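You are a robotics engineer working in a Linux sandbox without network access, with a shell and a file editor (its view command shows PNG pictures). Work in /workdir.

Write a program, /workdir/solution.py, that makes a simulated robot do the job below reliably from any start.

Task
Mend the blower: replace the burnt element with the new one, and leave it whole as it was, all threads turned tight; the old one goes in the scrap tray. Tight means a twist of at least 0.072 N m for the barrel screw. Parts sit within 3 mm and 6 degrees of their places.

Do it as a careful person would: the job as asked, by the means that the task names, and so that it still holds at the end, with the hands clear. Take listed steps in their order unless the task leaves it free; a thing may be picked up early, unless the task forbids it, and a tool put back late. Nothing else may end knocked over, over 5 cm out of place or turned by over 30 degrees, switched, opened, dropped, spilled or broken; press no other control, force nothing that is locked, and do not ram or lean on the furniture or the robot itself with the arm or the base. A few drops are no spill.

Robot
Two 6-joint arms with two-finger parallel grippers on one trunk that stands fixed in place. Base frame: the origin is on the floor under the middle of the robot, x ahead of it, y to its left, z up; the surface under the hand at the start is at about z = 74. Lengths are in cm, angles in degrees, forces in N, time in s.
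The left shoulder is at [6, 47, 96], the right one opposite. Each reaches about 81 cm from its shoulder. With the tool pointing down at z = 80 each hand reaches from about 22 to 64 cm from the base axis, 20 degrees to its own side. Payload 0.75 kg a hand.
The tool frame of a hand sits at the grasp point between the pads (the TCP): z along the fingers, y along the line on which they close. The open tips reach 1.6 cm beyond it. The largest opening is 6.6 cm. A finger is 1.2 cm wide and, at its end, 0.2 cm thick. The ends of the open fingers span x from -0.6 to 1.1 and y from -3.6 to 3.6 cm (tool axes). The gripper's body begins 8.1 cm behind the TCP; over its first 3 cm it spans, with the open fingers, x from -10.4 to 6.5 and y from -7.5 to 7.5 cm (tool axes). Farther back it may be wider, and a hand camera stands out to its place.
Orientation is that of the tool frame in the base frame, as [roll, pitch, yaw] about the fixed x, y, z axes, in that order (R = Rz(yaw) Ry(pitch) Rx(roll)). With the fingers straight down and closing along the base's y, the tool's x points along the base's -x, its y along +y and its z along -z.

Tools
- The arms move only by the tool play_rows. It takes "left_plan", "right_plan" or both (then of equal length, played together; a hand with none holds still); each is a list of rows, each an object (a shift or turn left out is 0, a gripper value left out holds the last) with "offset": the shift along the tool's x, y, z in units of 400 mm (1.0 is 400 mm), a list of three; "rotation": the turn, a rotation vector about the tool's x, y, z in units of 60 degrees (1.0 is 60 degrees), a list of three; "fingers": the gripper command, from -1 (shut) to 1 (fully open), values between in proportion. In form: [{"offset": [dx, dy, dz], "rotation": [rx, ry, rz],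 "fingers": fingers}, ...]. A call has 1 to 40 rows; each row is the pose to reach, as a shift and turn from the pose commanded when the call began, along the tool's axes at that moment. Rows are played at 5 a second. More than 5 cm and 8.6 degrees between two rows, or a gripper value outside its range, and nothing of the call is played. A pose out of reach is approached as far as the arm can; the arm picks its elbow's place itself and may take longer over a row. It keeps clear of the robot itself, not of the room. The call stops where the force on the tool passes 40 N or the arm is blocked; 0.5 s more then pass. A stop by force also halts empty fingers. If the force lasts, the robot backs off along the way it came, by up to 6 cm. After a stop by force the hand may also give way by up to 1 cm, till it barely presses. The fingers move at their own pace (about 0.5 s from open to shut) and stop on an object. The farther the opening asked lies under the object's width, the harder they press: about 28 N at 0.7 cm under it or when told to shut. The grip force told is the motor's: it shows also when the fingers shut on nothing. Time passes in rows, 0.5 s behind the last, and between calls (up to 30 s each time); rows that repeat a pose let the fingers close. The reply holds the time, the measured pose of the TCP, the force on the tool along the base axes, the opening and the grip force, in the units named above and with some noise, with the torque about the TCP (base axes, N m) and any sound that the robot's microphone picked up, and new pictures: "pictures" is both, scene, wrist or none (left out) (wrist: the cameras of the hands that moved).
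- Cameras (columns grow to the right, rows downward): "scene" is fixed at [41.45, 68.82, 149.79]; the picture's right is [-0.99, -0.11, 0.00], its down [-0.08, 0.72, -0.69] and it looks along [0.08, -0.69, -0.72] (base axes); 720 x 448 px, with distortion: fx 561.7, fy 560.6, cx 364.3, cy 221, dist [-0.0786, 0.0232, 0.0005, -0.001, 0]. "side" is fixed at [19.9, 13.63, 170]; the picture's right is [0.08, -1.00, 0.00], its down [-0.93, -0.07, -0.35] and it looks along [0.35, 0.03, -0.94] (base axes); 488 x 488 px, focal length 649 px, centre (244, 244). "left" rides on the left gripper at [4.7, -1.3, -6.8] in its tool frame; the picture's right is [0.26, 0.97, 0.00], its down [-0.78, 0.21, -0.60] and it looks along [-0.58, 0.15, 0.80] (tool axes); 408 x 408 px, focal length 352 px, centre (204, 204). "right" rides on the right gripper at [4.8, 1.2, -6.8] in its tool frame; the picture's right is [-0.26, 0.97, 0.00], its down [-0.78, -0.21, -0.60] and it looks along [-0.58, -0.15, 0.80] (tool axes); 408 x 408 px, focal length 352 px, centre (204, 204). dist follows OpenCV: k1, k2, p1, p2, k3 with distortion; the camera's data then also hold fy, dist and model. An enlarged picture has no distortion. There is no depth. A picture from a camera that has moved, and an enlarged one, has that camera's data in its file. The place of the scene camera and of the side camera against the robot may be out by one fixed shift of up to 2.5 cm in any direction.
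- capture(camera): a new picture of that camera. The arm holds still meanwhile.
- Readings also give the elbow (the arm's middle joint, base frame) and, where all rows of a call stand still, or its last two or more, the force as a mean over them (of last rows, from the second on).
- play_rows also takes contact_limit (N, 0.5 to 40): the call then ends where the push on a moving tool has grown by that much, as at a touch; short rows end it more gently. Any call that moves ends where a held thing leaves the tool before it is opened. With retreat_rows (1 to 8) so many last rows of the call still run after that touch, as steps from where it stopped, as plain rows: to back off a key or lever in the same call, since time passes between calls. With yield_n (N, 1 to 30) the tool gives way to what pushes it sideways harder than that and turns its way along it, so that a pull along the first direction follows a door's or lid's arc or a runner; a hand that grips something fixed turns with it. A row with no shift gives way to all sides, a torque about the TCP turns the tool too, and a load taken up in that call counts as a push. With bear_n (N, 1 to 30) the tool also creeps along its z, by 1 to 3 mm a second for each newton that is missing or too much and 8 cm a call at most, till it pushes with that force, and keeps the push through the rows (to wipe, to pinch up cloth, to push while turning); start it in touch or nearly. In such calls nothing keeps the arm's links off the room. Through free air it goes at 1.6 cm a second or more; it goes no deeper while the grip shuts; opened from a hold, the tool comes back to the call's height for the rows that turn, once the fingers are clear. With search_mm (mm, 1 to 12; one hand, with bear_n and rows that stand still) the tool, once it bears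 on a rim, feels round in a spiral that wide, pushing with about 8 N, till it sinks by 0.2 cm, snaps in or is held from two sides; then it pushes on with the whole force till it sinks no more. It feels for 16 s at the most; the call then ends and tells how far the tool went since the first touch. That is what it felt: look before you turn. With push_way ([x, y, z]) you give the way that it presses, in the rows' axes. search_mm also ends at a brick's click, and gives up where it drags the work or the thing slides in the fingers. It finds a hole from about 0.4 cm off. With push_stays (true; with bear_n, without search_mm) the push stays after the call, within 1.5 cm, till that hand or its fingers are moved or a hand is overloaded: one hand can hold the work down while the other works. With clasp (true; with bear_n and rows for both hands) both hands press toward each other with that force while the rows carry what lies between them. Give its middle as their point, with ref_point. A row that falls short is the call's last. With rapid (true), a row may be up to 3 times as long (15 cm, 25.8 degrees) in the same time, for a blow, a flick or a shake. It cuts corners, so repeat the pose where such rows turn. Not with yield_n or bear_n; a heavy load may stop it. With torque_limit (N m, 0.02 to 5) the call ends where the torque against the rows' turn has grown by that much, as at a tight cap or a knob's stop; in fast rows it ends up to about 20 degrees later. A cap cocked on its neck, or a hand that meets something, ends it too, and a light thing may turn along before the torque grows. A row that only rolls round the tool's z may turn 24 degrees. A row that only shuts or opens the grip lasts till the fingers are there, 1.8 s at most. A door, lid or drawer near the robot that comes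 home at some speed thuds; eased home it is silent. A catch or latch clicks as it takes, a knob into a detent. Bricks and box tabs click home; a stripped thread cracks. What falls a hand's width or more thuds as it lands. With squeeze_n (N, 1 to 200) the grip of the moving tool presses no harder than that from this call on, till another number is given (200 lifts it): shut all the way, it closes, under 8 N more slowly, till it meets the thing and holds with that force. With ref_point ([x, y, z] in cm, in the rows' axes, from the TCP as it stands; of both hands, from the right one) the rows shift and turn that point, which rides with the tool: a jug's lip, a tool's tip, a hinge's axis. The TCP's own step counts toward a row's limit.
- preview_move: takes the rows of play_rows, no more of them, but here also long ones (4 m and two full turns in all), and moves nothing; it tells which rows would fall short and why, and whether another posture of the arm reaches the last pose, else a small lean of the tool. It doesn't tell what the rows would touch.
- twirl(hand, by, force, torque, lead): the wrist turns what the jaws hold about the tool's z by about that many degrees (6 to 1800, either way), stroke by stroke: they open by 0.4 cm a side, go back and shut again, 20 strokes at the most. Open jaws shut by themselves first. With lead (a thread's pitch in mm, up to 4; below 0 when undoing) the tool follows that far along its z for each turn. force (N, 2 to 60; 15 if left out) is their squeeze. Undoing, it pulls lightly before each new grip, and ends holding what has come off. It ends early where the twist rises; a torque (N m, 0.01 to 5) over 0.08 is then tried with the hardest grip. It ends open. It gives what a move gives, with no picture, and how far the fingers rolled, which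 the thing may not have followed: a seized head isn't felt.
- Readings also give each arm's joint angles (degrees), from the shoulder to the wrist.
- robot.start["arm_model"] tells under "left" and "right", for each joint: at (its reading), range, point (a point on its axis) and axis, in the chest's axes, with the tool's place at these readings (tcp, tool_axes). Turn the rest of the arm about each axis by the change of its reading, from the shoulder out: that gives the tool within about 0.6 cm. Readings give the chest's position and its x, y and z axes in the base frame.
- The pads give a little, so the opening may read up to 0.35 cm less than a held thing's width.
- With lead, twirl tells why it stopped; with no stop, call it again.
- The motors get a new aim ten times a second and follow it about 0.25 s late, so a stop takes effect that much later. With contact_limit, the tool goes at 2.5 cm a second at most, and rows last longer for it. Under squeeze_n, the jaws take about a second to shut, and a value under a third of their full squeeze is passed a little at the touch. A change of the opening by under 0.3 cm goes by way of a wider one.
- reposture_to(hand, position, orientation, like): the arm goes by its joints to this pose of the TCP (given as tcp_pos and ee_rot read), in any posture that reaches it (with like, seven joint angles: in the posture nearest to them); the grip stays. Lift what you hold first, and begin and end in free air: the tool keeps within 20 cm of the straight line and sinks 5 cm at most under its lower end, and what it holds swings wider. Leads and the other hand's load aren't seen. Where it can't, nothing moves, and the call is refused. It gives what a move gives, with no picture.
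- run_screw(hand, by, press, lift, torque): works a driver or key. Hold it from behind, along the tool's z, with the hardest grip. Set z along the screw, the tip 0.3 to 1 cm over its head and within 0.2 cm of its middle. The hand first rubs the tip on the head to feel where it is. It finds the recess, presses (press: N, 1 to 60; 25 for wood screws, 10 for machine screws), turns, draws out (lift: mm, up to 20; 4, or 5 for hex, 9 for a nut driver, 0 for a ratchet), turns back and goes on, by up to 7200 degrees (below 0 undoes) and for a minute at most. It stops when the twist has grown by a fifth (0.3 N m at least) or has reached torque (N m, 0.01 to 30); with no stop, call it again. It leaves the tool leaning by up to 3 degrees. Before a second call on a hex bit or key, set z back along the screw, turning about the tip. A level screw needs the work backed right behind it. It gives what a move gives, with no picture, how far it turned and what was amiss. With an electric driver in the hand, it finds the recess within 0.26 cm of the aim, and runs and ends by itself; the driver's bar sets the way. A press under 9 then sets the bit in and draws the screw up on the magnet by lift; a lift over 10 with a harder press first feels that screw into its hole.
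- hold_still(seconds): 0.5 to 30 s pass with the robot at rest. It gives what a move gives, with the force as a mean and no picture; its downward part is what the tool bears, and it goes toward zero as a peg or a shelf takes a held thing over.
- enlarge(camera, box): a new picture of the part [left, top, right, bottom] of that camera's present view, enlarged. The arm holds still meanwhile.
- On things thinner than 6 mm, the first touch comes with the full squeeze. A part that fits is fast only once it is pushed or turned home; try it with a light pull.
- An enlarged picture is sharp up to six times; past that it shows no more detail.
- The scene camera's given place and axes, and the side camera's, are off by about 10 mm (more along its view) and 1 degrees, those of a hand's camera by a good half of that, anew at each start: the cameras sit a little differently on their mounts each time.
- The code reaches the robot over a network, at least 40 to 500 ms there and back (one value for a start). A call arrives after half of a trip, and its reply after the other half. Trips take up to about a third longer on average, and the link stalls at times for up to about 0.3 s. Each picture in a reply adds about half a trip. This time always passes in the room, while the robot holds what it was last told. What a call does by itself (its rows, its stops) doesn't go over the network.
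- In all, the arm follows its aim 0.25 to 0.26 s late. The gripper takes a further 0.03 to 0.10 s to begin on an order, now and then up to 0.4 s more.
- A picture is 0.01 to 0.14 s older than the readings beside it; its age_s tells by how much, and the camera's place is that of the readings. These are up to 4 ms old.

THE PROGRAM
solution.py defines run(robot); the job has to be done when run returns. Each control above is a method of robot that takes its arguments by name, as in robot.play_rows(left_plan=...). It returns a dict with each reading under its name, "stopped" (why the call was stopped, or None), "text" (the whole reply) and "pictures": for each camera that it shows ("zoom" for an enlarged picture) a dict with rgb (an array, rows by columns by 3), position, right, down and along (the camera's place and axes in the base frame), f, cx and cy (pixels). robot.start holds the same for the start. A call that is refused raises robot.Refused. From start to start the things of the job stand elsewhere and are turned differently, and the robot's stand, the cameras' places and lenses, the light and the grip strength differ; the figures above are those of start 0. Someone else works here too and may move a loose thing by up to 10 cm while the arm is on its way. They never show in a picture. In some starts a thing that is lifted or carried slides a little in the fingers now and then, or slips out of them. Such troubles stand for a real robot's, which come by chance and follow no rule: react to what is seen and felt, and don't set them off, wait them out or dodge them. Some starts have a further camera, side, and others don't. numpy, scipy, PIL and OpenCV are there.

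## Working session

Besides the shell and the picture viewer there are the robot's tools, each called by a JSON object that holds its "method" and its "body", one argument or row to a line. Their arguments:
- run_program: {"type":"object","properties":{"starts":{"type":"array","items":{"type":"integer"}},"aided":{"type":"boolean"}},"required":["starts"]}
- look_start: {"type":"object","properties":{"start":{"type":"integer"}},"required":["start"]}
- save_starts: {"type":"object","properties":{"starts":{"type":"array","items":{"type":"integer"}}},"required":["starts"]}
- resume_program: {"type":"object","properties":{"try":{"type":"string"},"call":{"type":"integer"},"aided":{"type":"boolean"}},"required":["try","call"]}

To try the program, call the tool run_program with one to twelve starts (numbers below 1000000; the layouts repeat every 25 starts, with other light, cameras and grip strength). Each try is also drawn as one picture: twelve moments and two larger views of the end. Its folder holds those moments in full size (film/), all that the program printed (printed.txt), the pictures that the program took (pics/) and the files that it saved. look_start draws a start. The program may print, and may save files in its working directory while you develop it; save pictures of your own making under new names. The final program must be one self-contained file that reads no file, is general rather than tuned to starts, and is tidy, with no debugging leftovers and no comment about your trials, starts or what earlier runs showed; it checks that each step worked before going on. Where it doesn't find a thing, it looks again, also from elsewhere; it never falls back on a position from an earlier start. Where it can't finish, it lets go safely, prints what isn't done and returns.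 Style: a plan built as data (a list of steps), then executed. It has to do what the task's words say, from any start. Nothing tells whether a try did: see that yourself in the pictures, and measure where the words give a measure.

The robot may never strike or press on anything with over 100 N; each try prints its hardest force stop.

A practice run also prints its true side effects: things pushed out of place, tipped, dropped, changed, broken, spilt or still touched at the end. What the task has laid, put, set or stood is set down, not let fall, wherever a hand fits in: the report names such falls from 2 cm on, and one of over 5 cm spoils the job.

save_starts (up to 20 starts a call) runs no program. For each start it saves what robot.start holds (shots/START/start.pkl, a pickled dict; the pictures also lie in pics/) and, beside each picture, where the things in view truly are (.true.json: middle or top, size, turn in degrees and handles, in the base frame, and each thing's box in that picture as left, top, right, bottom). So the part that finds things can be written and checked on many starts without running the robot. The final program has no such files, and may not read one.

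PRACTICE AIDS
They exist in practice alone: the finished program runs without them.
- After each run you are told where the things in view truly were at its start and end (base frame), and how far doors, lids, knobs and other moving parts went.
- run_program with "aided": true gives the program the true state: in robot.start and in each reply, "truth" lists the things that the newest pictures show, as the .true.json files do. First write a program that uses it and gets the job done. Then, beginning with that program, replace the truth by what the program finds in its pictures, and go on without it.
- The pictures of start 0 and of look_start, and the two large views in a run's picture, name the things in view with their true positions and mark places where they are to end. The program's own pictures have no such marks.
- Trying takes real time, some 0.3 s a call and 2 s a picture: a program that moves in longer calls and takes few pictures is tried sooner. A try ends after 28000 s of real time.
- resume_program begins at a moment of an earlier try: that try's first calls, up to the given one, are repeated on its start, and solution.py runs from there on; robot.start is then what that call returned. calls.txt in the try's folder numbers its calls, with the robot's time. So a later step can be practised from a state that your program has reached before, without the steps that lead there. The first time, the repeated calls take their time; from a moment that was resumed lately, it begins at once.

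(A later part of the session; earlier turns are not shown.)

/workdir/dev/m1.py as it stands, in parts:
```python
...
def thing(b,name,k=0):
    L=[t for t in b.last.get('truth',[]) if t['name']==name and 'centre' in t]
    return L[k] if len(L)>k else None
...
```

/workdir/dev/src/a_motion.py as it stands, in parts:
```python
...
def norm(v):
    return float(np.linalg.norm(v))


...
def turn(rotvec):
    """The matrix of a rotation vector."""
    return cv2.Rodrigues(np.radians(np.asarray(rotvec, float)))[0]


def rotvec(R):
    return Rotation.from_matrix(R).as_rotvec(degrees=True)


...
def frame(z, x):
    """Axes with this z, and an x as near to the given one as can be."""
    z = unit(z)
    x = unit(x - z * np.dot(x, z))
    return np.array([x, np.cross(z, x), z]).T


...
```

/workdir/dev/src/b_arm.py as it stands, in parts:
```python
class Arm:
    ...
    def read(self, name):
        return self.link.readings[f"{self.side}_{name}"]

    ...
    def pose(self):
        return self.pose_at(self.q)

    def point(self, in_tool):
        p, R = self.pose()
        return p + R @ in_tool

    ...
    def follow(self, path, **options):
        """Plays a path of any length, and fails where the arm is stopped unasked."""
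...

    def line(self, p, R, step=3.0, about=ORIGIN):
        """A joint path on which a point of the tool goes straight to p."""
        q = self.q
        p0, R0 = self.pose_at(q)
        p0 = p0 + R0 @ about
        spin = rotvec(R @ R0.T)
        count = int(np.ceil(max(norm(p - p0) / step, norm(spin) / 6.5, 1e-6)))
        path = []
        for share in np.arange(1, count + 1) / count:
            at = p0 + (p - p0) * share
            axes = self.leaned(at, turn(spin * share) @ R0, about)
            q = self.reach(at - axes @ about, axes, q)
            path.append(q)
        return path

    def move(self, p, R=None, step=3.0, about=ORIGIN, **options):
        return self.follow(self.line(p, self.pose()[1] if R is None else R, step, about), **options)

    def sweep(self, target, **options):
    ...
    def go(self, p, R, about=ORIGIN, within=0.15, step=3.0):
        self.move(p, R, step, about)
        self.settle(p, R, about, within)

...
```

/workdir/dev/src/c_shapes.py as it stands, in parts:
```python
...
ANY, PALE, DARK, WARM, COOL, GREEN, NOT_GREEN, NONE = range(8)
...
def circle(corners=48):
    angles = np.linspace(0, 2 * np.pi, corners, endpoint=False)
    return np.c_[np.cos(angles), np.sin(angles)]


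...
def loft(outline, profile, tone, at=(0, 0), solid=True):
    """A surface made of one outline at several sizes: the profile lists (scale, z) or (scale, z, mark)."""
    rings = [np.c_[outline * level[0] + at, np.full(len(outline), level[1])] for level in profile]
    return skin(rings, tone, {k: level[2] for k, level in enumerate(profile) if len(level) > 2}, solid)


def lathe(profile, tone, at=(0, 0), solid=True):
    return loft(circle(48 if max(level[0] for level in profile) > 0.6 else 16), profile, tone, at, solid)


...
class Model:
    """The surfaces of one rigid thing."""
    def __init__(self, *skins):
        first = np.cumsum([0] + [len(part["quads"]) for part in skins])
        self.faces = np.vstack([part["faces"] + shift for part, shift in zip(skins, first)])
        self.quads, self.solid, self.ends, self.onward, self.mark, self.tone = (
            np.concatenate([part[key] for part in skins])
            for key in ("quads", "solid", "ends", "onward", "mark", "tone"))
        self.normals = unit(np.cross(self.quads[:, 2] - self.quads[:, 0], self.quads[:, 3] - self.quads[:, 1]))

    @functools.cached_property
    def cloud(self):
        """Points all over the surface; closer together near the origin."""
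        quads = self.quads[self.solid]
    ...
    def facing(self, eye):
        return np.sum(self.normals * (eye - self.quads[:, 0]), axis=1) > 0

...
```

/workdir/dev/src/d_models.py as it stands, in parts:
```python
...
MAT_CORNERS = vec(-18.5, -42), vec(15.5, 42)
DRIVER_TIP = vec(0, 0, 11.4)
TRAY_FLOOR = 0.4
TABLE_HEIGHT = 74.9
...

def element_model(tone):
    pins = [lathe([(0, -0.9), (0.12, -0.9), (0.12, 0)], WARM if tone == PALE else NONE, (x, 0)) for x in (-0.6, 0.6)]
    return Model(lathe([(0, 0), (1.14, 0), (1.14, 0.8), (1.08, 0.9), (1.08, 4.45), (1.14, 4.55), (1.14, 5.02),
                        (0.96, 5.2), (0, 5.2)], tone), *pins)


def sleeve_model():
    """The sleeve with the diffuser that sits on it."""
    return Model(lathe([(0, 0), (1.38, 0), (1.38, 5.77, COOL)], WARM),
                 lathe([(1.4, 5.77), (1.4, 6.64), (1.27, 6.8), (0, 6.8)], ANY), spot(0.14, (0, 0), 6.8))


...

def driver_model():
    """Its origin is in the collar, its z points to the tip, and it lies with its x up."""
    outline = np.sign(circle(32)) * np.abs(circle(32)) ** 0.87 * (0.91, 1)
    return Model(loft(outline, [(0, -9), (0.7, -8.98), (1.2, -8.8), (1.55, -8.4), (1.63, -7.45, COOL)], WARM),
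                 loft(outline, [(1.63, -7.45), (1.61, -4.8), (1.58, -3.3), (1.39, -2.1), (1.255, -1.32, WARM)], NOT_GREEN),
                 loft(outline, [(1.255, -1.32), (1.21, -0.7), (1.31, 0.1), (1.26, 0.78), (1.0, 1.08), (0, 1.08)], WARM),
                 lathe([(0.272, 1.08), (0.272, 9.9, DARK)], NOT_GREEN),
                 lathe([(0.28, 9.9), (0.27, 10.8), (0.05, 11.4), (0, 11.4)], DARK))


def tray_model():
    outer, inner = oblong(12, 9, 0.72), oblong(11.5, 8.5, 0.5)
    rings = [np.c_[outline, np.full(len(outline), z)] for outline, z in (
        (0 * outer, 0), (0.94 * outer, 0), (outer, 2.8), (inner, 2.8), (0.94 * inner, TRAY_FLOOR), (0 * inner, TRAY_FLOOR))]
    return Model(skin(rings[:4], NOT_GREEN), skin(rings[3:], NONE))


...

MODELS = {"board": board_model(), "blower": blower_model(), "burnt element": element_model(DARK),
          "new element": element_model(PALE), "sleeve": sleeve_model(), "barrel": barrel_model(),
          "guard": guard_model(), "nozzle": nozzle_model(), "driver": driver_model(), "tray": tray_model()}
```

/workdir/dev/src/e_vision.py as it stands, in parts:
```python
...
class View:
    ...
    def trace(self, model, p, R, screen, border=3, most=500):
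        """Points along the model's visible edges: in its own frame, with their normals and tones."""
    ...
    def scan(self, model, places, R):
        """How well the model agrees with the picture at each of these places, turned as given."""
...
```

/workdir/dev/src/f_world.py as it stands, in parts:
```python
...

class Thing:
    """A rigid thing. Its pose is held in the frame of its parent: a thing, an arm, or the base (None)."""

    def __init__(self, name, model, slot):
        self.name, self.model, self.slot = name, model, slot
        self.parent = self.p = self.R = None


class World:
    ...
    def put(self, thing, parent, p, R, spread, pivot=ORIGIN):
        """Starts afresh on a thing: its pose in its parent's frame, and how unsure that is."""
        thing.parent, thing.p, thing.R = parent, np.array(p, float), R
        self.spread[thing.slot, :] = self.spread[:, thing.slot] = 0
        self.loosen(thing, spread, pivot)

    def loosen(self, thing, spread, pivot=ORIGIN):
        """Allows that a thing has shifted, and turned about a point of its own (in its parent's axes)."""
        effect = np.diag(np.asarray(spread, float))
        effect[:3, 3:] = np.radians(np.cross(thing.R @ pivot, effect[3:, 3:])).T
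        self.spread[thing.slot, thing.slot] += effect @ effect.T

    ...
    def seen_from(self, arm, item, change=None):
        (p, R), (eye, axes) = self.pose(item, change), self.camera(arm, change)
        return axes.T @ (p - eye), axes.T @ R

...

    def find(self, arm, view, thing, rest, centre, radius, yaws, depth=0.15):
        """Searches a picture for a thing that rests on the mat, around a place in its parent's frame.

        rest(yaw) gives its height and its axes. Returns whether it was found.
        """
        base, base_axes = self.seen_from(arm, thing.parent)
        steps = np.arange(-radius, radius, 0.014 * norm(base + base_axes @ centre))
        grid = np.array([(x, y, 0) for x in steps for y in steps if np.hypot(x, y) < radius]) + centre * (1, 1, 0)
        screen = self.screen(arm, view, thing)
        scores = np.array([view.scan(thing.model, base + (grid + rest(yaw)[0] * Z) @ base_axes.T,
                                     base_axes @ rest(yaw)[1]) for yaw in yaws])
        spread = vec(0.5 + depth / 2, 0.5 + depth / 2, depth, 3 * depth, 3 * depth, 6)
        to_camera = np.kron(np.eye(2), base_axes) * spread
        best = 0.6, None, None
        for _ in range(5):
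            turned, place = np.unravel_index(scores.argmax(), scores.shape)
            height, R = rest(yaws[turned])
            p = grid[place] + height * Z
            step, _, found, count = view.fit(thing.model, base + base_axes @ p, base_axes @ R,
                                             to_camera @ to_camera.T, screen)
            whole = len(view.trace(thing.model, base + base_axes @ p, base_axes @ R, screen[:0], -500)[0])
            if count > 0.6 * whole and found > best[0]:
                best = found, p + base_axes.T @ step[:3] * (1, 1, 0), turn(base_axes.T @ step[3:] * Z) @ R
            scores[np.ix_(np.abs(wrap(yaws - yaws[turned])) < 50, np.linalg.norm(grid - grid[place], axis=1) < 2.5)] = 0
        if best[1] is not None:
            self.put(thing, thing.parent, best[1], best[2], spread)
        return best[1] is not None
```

View /workdir/pics/a.png

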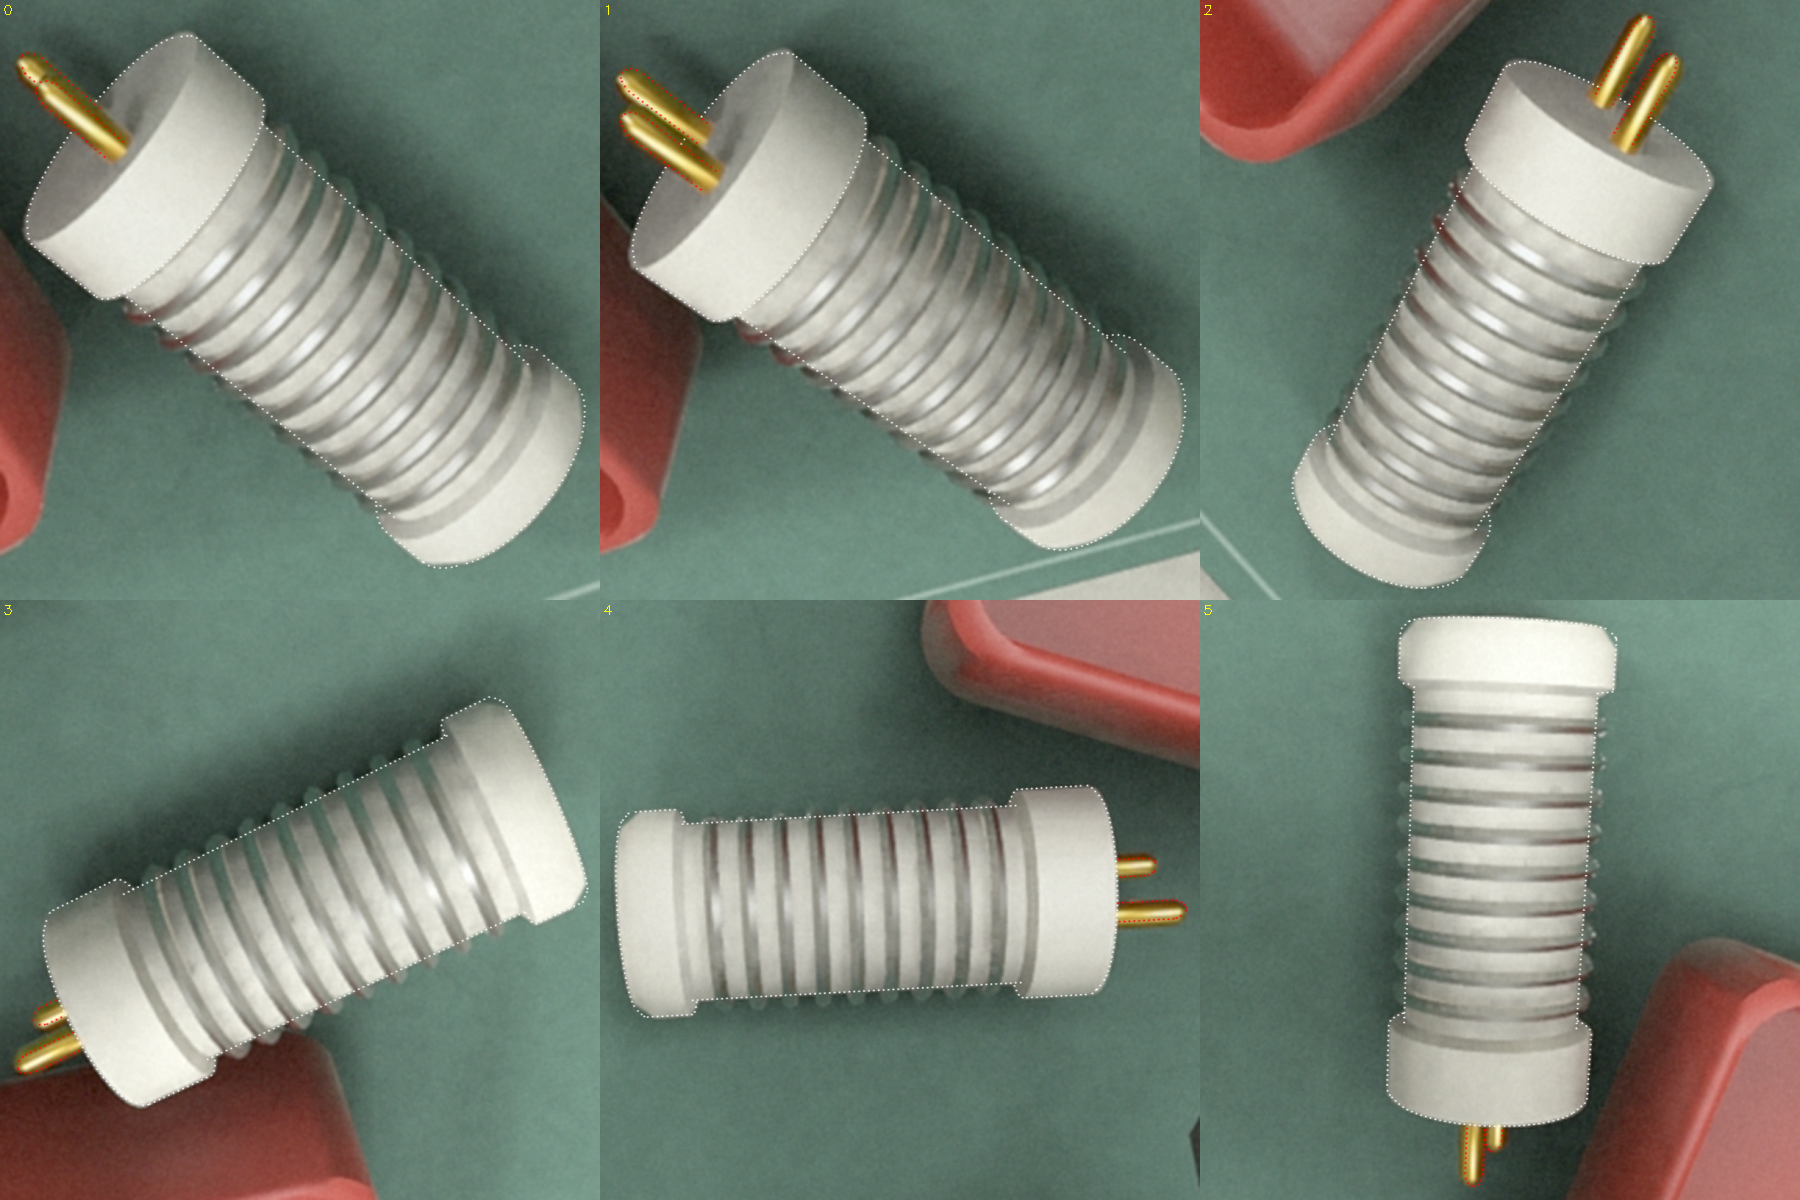

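```bash
cd /workdir; for r in 043 044 045 046 047; do echo "== $r"; cat runs/${r}_start0/solution.py | cut -c1-220 | head -48; done; tail -32 runs/044_start0/printed.txt | cut -c1-200
```

```text
== 043
import sys,os; sys.path.insert(0,'/workdir/dev')
from S import *
def run(robot):
    k,L,R=arms(robot)
    tip=vec(0,0.05,12.85); S=vec(45.13,27.69,85.3)
    def st(tag):
        t=truth(k,'barrel screw'); b=truth(k,'hand blower')
        print(tag,L.point(tip)-S,'F',L.read('wrist_force')[2],[(a['yaw'],a['centre'][1:]) for a in t],b and b[0]['yaw'],(k.readings['stopped'] or '')[:50])
    G=turn([1.5,1.5,0])@downward(180)
    L.nudge(L.point(tip)+[0,0,.9],L.pose()[1],tip,pictures='wrist'); st('lift')
    L.move(S+[0,0,9],G,about=tip); S=S+[0,-6.2,0]
    L.move(S+[0,0,9],G,about=tip); L.go(S+[0,0,1.5],G,tip); k.call('enlarge',camera='left',box=[160,20,250,110])
    L.roll(L.q[5]+135)
    floor=-.24
    for n in range(11):
        G0=frame(G[:,2],L.pose()[1][:,0])
        L.settle(S+[0,0,floor+.6],G0,tip,.07)
        L.nudge(S+[0,0,floor+.2],G0,tip)
        L.nudge(S+[0,0,floor-(.1 if n>1 else .35)],G0,tip,free=False)
        print(n,'set',L.point(tip)-S,L.read('wrist_force')[2],end=' | ')
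        L.roll(-270,pictures='wrist',torque_limit=.35); st('turn')
        floor=min(floor+.052,.25)
        G0=frame(G[:,2],L.pose()[1][:,0])
        L.nudge(L.point(tip)+[0,0,.8],G0,tip)
        if (L.point(tip)-S)[2]<floor+.55: L.nudge(S+[0,0,floor+.8],G0,tip)
        if n<10: L.roll(270)
    L.set_fingers(0,1,pictures='wrist'); st('end')
    L.move(S+[0,0,9],G,about=tip)
== 044
import sys,os; sys.path.insert(0,'/workdir/dev')
from S import *
def drv(k):
    t=truth(k,'driver')
    if t: print('   drv',t[0]['centre'],t[0]['handles'],t[0]['tilt'],t[0]['foot_top_z'])
def run(robot):
    k,L,R=arms(robot)
    H=vec(33.5,8,92.); az=unit(vec(27.5,55,0))
    Q=frame(-Z,az)@swing(Z,vec(.043,-.05,1))
    L.move(vec(34.2,12,107),L.pose()[1]); L.sweep(L.reach(vec(34.2,9.5,104),Q)); L.go(vec(34.17,9.48,94.44),Q)
    G=frame(az,-Z)
    R.sweep(R.reach(H-9*az,G,vec(63,34,104,0,-48,0))); R.go(H-3*az,G); R.go(H,G)
    R.set_fingers(0,5,squeeze_n=200,pictures='both'); show(R); drv(k)
    L.set_fingers(6.6,3); L.move(vec(34.2,9.5,108),Q); L.move(vec(40,24,106),downward(180))
    G=downward(90)
    R.sweep(R.reach(vec(34,.6,95),G)); R.go(vec(34,.6,79),G); R.move(vec(34,.5,76.6),G,step=.6); R.set_fingers(6.6,3,pictures='both'); drv(k); extra(k)
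    R.move(vec(34,.6,90),G); R.sweep(R.reach(vec(30,-25,105),downward(180)))
    G=turn([1.5,1.5,0])@downward(180)
    L.go(vec(45.13,24.6,98),G); k.call('capture',camera='left')
== 045
import sys,os; sys.path.insert(0,'/workdir/dev')
from S import *
def run(robot):
    k,L,R=arms(robot); print(cal0(L))
    G=downward(180); N=('barrel','diffuser','sleeve','burnt','hand blower')
    L.go(vec(45.5,24,95),G); L.go(vec(45.25,24,90.6),G,within=.08); k.call('capture',camera='left')
    L.set_fingers(0,6,squeeze_n=15,pictures='wrist'); show(L); tr(k,*N)
    p=L.pose()[0]
    for dz in (.4,.8,1.3,2,3,4.5,6,7.5,9):
        L.nudge(p+[0,0,dz],G,pictures='both' if dz in (1.3,4.5,9) else 'wrist'); print(L.pose()[0],L.read('wrist_force'),end=''); tr(k,*N)
    k.call('enlarge',camera='scene',box=[320,200,440,340])
== 046
import sys,os; sys.path.insert(0,'/workdir/dev')
from S import *
def run(robot):
    k,L,R=arms(robot); cal0(L)
    G=downward(180); N=('barrel',)
    L.move(vec(45.25,24,101),G); L.move(vec(44,42,101),G); L.go(vec(44,42,84),G)
    for z in (83,82.4,82,81.6,81.2,80.9):
        L.nudge(vec(44,42,z),G,pictures='wrist',free=z>81.5); print(L.pose()[0],L.read('wrist_force'),end=''); tr(k,*N)
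    L.set_fingers(6.6,3,pictures='both'); tr(k,*N)
    L.move(vec(44,42,88),G,pictures='wrist'); tr(k,*N)
    L.move(vec(44,42,97),G); L.go(vec(45.25,24,97),G); k.call('capture',camera='left')
    L.go(vec(45.25,24,92.5),G); k.call('capture',camera='left')
    k.call('enlarge',camera='scene',box=[340,250,410,340])
    L.go(vec(45.3,24,88.6),G,within=.08); k.call('capture',camera='left')
    N=('diffuser','sleeve','burnt')
    L.set_fingers(0,8,squeeze_n=4,pictures='wrist'); show(L); tr(k,*N); print(L.read('grasp_force'))
    p=L.pose()[0]
    for dz in (.6,1.3,2,3,4.5,6,7.5):
        L.nudge(p+[0,0,dz],G,pictures='both' if dz in (1.3,4.5,7.5) else 'wrist'); print(L.pose()[0],L.read('wrist_force'),end=''); tr(k,*N)
    k.call('enlarge',camera='scene',box=[340,230,410,340])
== 047
import sys,os; sys.path.insert(0,'/workdir/dev')
from S import *
def run(robot):
    k,L,R=arms(robot); cal0(L)
    G=downward(180); N=('diffuser','sleeve')
    L.move(vec(52,36,96),G); L.go(vec(52,36,81),G)
    for z in (80,79.5,79.1,78.8):
        L.nudge(vec(52,36,z),G,pictures='wrist',free=z>79.5); print(L.pose()[0],L.read('wrist_force'),end=''); tr(k,*N)
    L.set_fingers(6.6,3,pictures='wrist'); tr(k,*N)
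    L.move(vec(52,36,86),G,pictures='wrist'); tr(k,*N)
    L.move(vec(52,36,95),G); L.go(vec(45.25,24,95),G); k.call('capture',camera='left')
    L.go(vec(45.25,24,91),G); k.call('capture',camera='left')
    L.go(vec(45.3,24,88.3),G,within=.08); k.call('capture',camera='left')
    N=('burnt','hand blower')
    L.set_fingers(0,8,squeeze_n=25,pictures='wrist'); show(L); tr(k,*N); print(truth(k,'burnt'))
    p=L.pose()[0]
    for dz in (.3,.6,.9,1.3,2,4):
        L.nudge(p+[0,0,dz],G,pictures='wrist',free=False); print(L.pose()[0],L.read('wrist_force'),end=''); tr(k,*N)
    L.go(p+[0,-4.5,4],G); k.call('capture',camera='left'); k.call('enlarge',camera='scene',box=[340,230,410,340])
    L.go(p+[-5,-3,4],G); k.call('capture',camera='left')
 t 491.9 [33.46, 8.08, 91.86] [104.0, 89.8, 167.5] F [-4.2, -6.6, 2.7] M [0.32, -0.12, -0.07] gap 2.21 
   drv [33.5, 8.5, 91.5] [[33.6, 8.5, 97.1]] 89 [81.2, 101.7]
   drv [33.8, 0.0, 76.4] [[33.8, -5.6, 76.4]] 0 [74.9, 78.0]
```

```bash
cd /workdir; python3 - <<'E'
s=open('dev/src/d_models.py').read()
a=s.index('def driver_model'); b=s.index('def tray_model')
s=s[:a]+'''def driver_model():
    """It stands on its tip. The shaft mirrors what is round it, so its outline is not used."""
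    outline = np.sign(circle(32)) * np.abs(circle(32)) ** 0.77 * (0.953, 1)
    return Model(lathe([(0, 0), (0.12, 0), (0.3, 0.38), (0.3, 1.56, PALE)], DARK), lathe([(0.3, 1.56), (0.3, 10.29)], NONE),
                 loft(outline, [(0, 10.29), (0.94, 10.29), (1.19, 10.5), (1.295, 10.8), (1.29, 11.3), (1.195, 12.1),
                                (1.235, 12.69, COOL)], WARM),
                 loft(outline, [(1.235, 12.69), (1.38, 13.5), (1.56, 14.7), (1.585, 16.2), (1.6, 18.77, WARM)], NOT_GREEN),
                 loft(outline, [(1.6, 18.77), (1.595, 19.7), (1.275, 20.1), (0.95, 20.32), (0.7, 20.4), (0, 20.4)], WARM))


'''+s[b:]
a=s.index('def element_model'); b=s.index('def sleeve_model')
s=s[:a]+'''def pins(tone):
    return [lathe([(0, -0.9), (0.07, -0.87), (0.11, -0.78), (0.11, 0)], tone, (x, 0)) for x in (-0.6, 0.6)]


def element_model(tone, pin_tone):
    return Model(lathe([(0, 0), (1.1, 0), (1.155, 0.06), (1.155, 0.83), (0.98, 0.84)], tone),
                 lathe([(0.98, 0.83), (0.98, 4.59)], tone),
                 lathe([(0.98, 4.58), (1.145, 4.59), (1.145, 5.04), (0.99, 5.2), (0, 5.2)], tone), *pins(pin_tone))


'''+s[b:]
s=s.replace('"burnt element": element_model(DARK),\n          "new element": element_model(PALE),','"burnt element": element_model(DARK, NONE),\n          "new element": element_model(PALE, WARM),')
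s=s.replace('DRIVER_TIP = vec(0, 0, 11.4)\n','')
s+='PINS = Model(*pins(WARM))\n'
open('dev/src/d_models.py','w').write(s)

s=open('dev/src/c_shapes.py').read()
s=s.replace('''self.quads[:, 3] - self.quads[:, 1]))

    @functools''','''self.quads[:, 3] - self.quads[:, 1]))
        self.top = self.quads[..., 2].max()
        self.middle = Z * self.top / 2

    @functools''')
open('dev/src/c_shapes.py','w').write(s)

s=open('dev/src/b_arm.py').read()
s=s.replace('def line(self, p, R, step=3.0, about=ORIGIN):','def line(self, p, R, about, step):')
s=s.replace('''    def move(self, p, R=None, step=3.0, about=ORIGIN, **options):
        return self.follow(self.line(p, self.pose()[1] if R is None else R, step, about), **options)
''','''    def move(self, p, R, about=ORIGIN, step=3.0, **options):
        return self.follow(self.line(p, R, about, step), **options)

    def shift(self, by, about=ORIGIN, **options):
        return self.move(self.point(about) + by, self.pose()[1], about, **options)
''')
s=s.replace('self.move(p, R, step, about)','self.move(p, R, about, step)')
open('dev/src/b_arm.py','w').write(s)

s=open('dev/src/f_world.py').read()
s=s.replace('''    def loosen(self, thing, spread, pivot=ORIGIN):
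        """Allows that a thing has shifted, and turned about a point of its own (in its parent's axes)."""
        effect = np.diag(np.asarray(spread, float))
''','''    def loosen(self, thing, spread, pivot=ORIGIN, axes=UPRIGHT):
        """Allows that a thing has shifted, and turned about a point of its own (in its parent's axes)."""
        effect = np.kron(np.eye(2), axes) * spread
''')
a=s.index('    def find(self')
s=s[:a]+'''    def find(self, arm, view, thing, rests, centre, radius, depth=0.15):
        """Searches a picture for a thing that rests on the mat, around a place in its parent's frame.

        The rests list the ways it may rest: the height of its middle, and its axes.
        """
        base, base_axes = self.seen_from(arm, thing.parent)
        steps = np.arange(-radius, radius, 0.014 * norm(base + base_axes @ centre))
        grid = np.array([(x, y, 0) for x in steps for y in steps if np.hypot(x, y) < radius]) + centre * (1, 1, 0)
        model, screen = thing.model, self.screen(arm, view, thing)
        scores = np.array([view.scan(model, base + (grid + height * Z - R @ model.middle) @ base_axes.T, base_axes @ R)
                           for height, R in rests])
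        spread = vec(0.5 + depth / 2, 0.5 + depth / 2, depth, 1 + 2 * depth, 1 + 2 * depth, 6)
        best = 0.6, None, None
        for _ in range(6):
            way, place = np.unravel_index(scores.argmax(), scores.shape)
            height, R = rests[way]
            p = grid[place] + height * Z - R @ model.middle
            effect = np.kron(np.eye(2), base_axes) @ play_about(R @ model.middle, np.diag(spread))
            step, _, found, count = view.fit(model, base + base_axes @ p, base_axes @ R, effect @ effect.T, screen)
            whole = len(view.trace(model, base + base_axes @ p, base_axes @ R, screen[:0], -500)[0])
            if count > 0.6 * whole and found > best[0]:
                best = found, p + base_axes.T @ step[:3] * (1, 1, 0), turn(base_axes.T @ step[3:] * Z) @ R
            alike = [norm(rotvec(R.T @ other)) < 50 for _, other in rests]
            scores[np.ix_(alike, np.linalg.norm(grid - grid[place], axis=1) < 2.5)] = 0
        if best[1] is not None:
            self.put(thing, thing.parent, best[1], best[2], spread, model.middle)
        return best[1] is not None

    def pin_scores(self, arm, view, thing, flips):
        """How well an element's pins show for each way of turning it about its middle."""
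        p, R = self.seen_from(arm, thing)
        model, screen, scores = thing.model, self.screen(arm, view, thing), []
        for flip in flips:
            at, axes = p + R @ (model.middle - flip @ model.middle), R @ flip
            body = model.quads[model.facing(-axes.T @ at) & (model.quads[..., 2].min(axis=1) >= 0)] @ axes.T + at
            _, _, found, count = view.fit(PINS, at, axes, np.diag(vec(0.04, 0.04, 0.04, 1, 1, 1) ** 2),
                                          np.concatenate([screen, body]))
            scores.append(found * count / (count + 30))
        return np.array(scores)
'''
s=s.replace('''        effect = np.kron(np.eye(2), axes) * spread
        effect[:3, 3:] = np.radians(np.cross(thing.R @ pivot, effect[3:, 3:])).T
''','''        effect = play_about(thing.R @ pivot, np.kron(np.eye(2), axes) * spread)
''')
s=s.replace('''class Thing:''','''def play_about(pivot, effect):
    """Restates shifts and turns about a pivot (the columns) as shifts and turns about the origin."""
    return np.vstack([effect[:3] + np.radians(np.cross(pivot, effect[3:].T)).T, effect[3:]])


class Thing:''')
open('dev/src/f_world.py','w').write(s)
E
grep -n "loosen" -A5 dev/src/f_world.py | head -30
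```

```text
48:        self.loosen(thing, spread, pivot)
49-
50:    def loosen(self, thing, spread, pivot=ORIGIN, axes=UPRIGHT):
51-        """Allows that a thing has shifted, and turned about a point of its own (in its parent's axes)."""
52-        effect = play_about(thing.R @ pivot, np.kron(np.eye(2), axes) * spread)
53-        self.spread[thing.slot, thing.slot] += effect @ effect.T
54-
55-    def relative(self, item, base):
```

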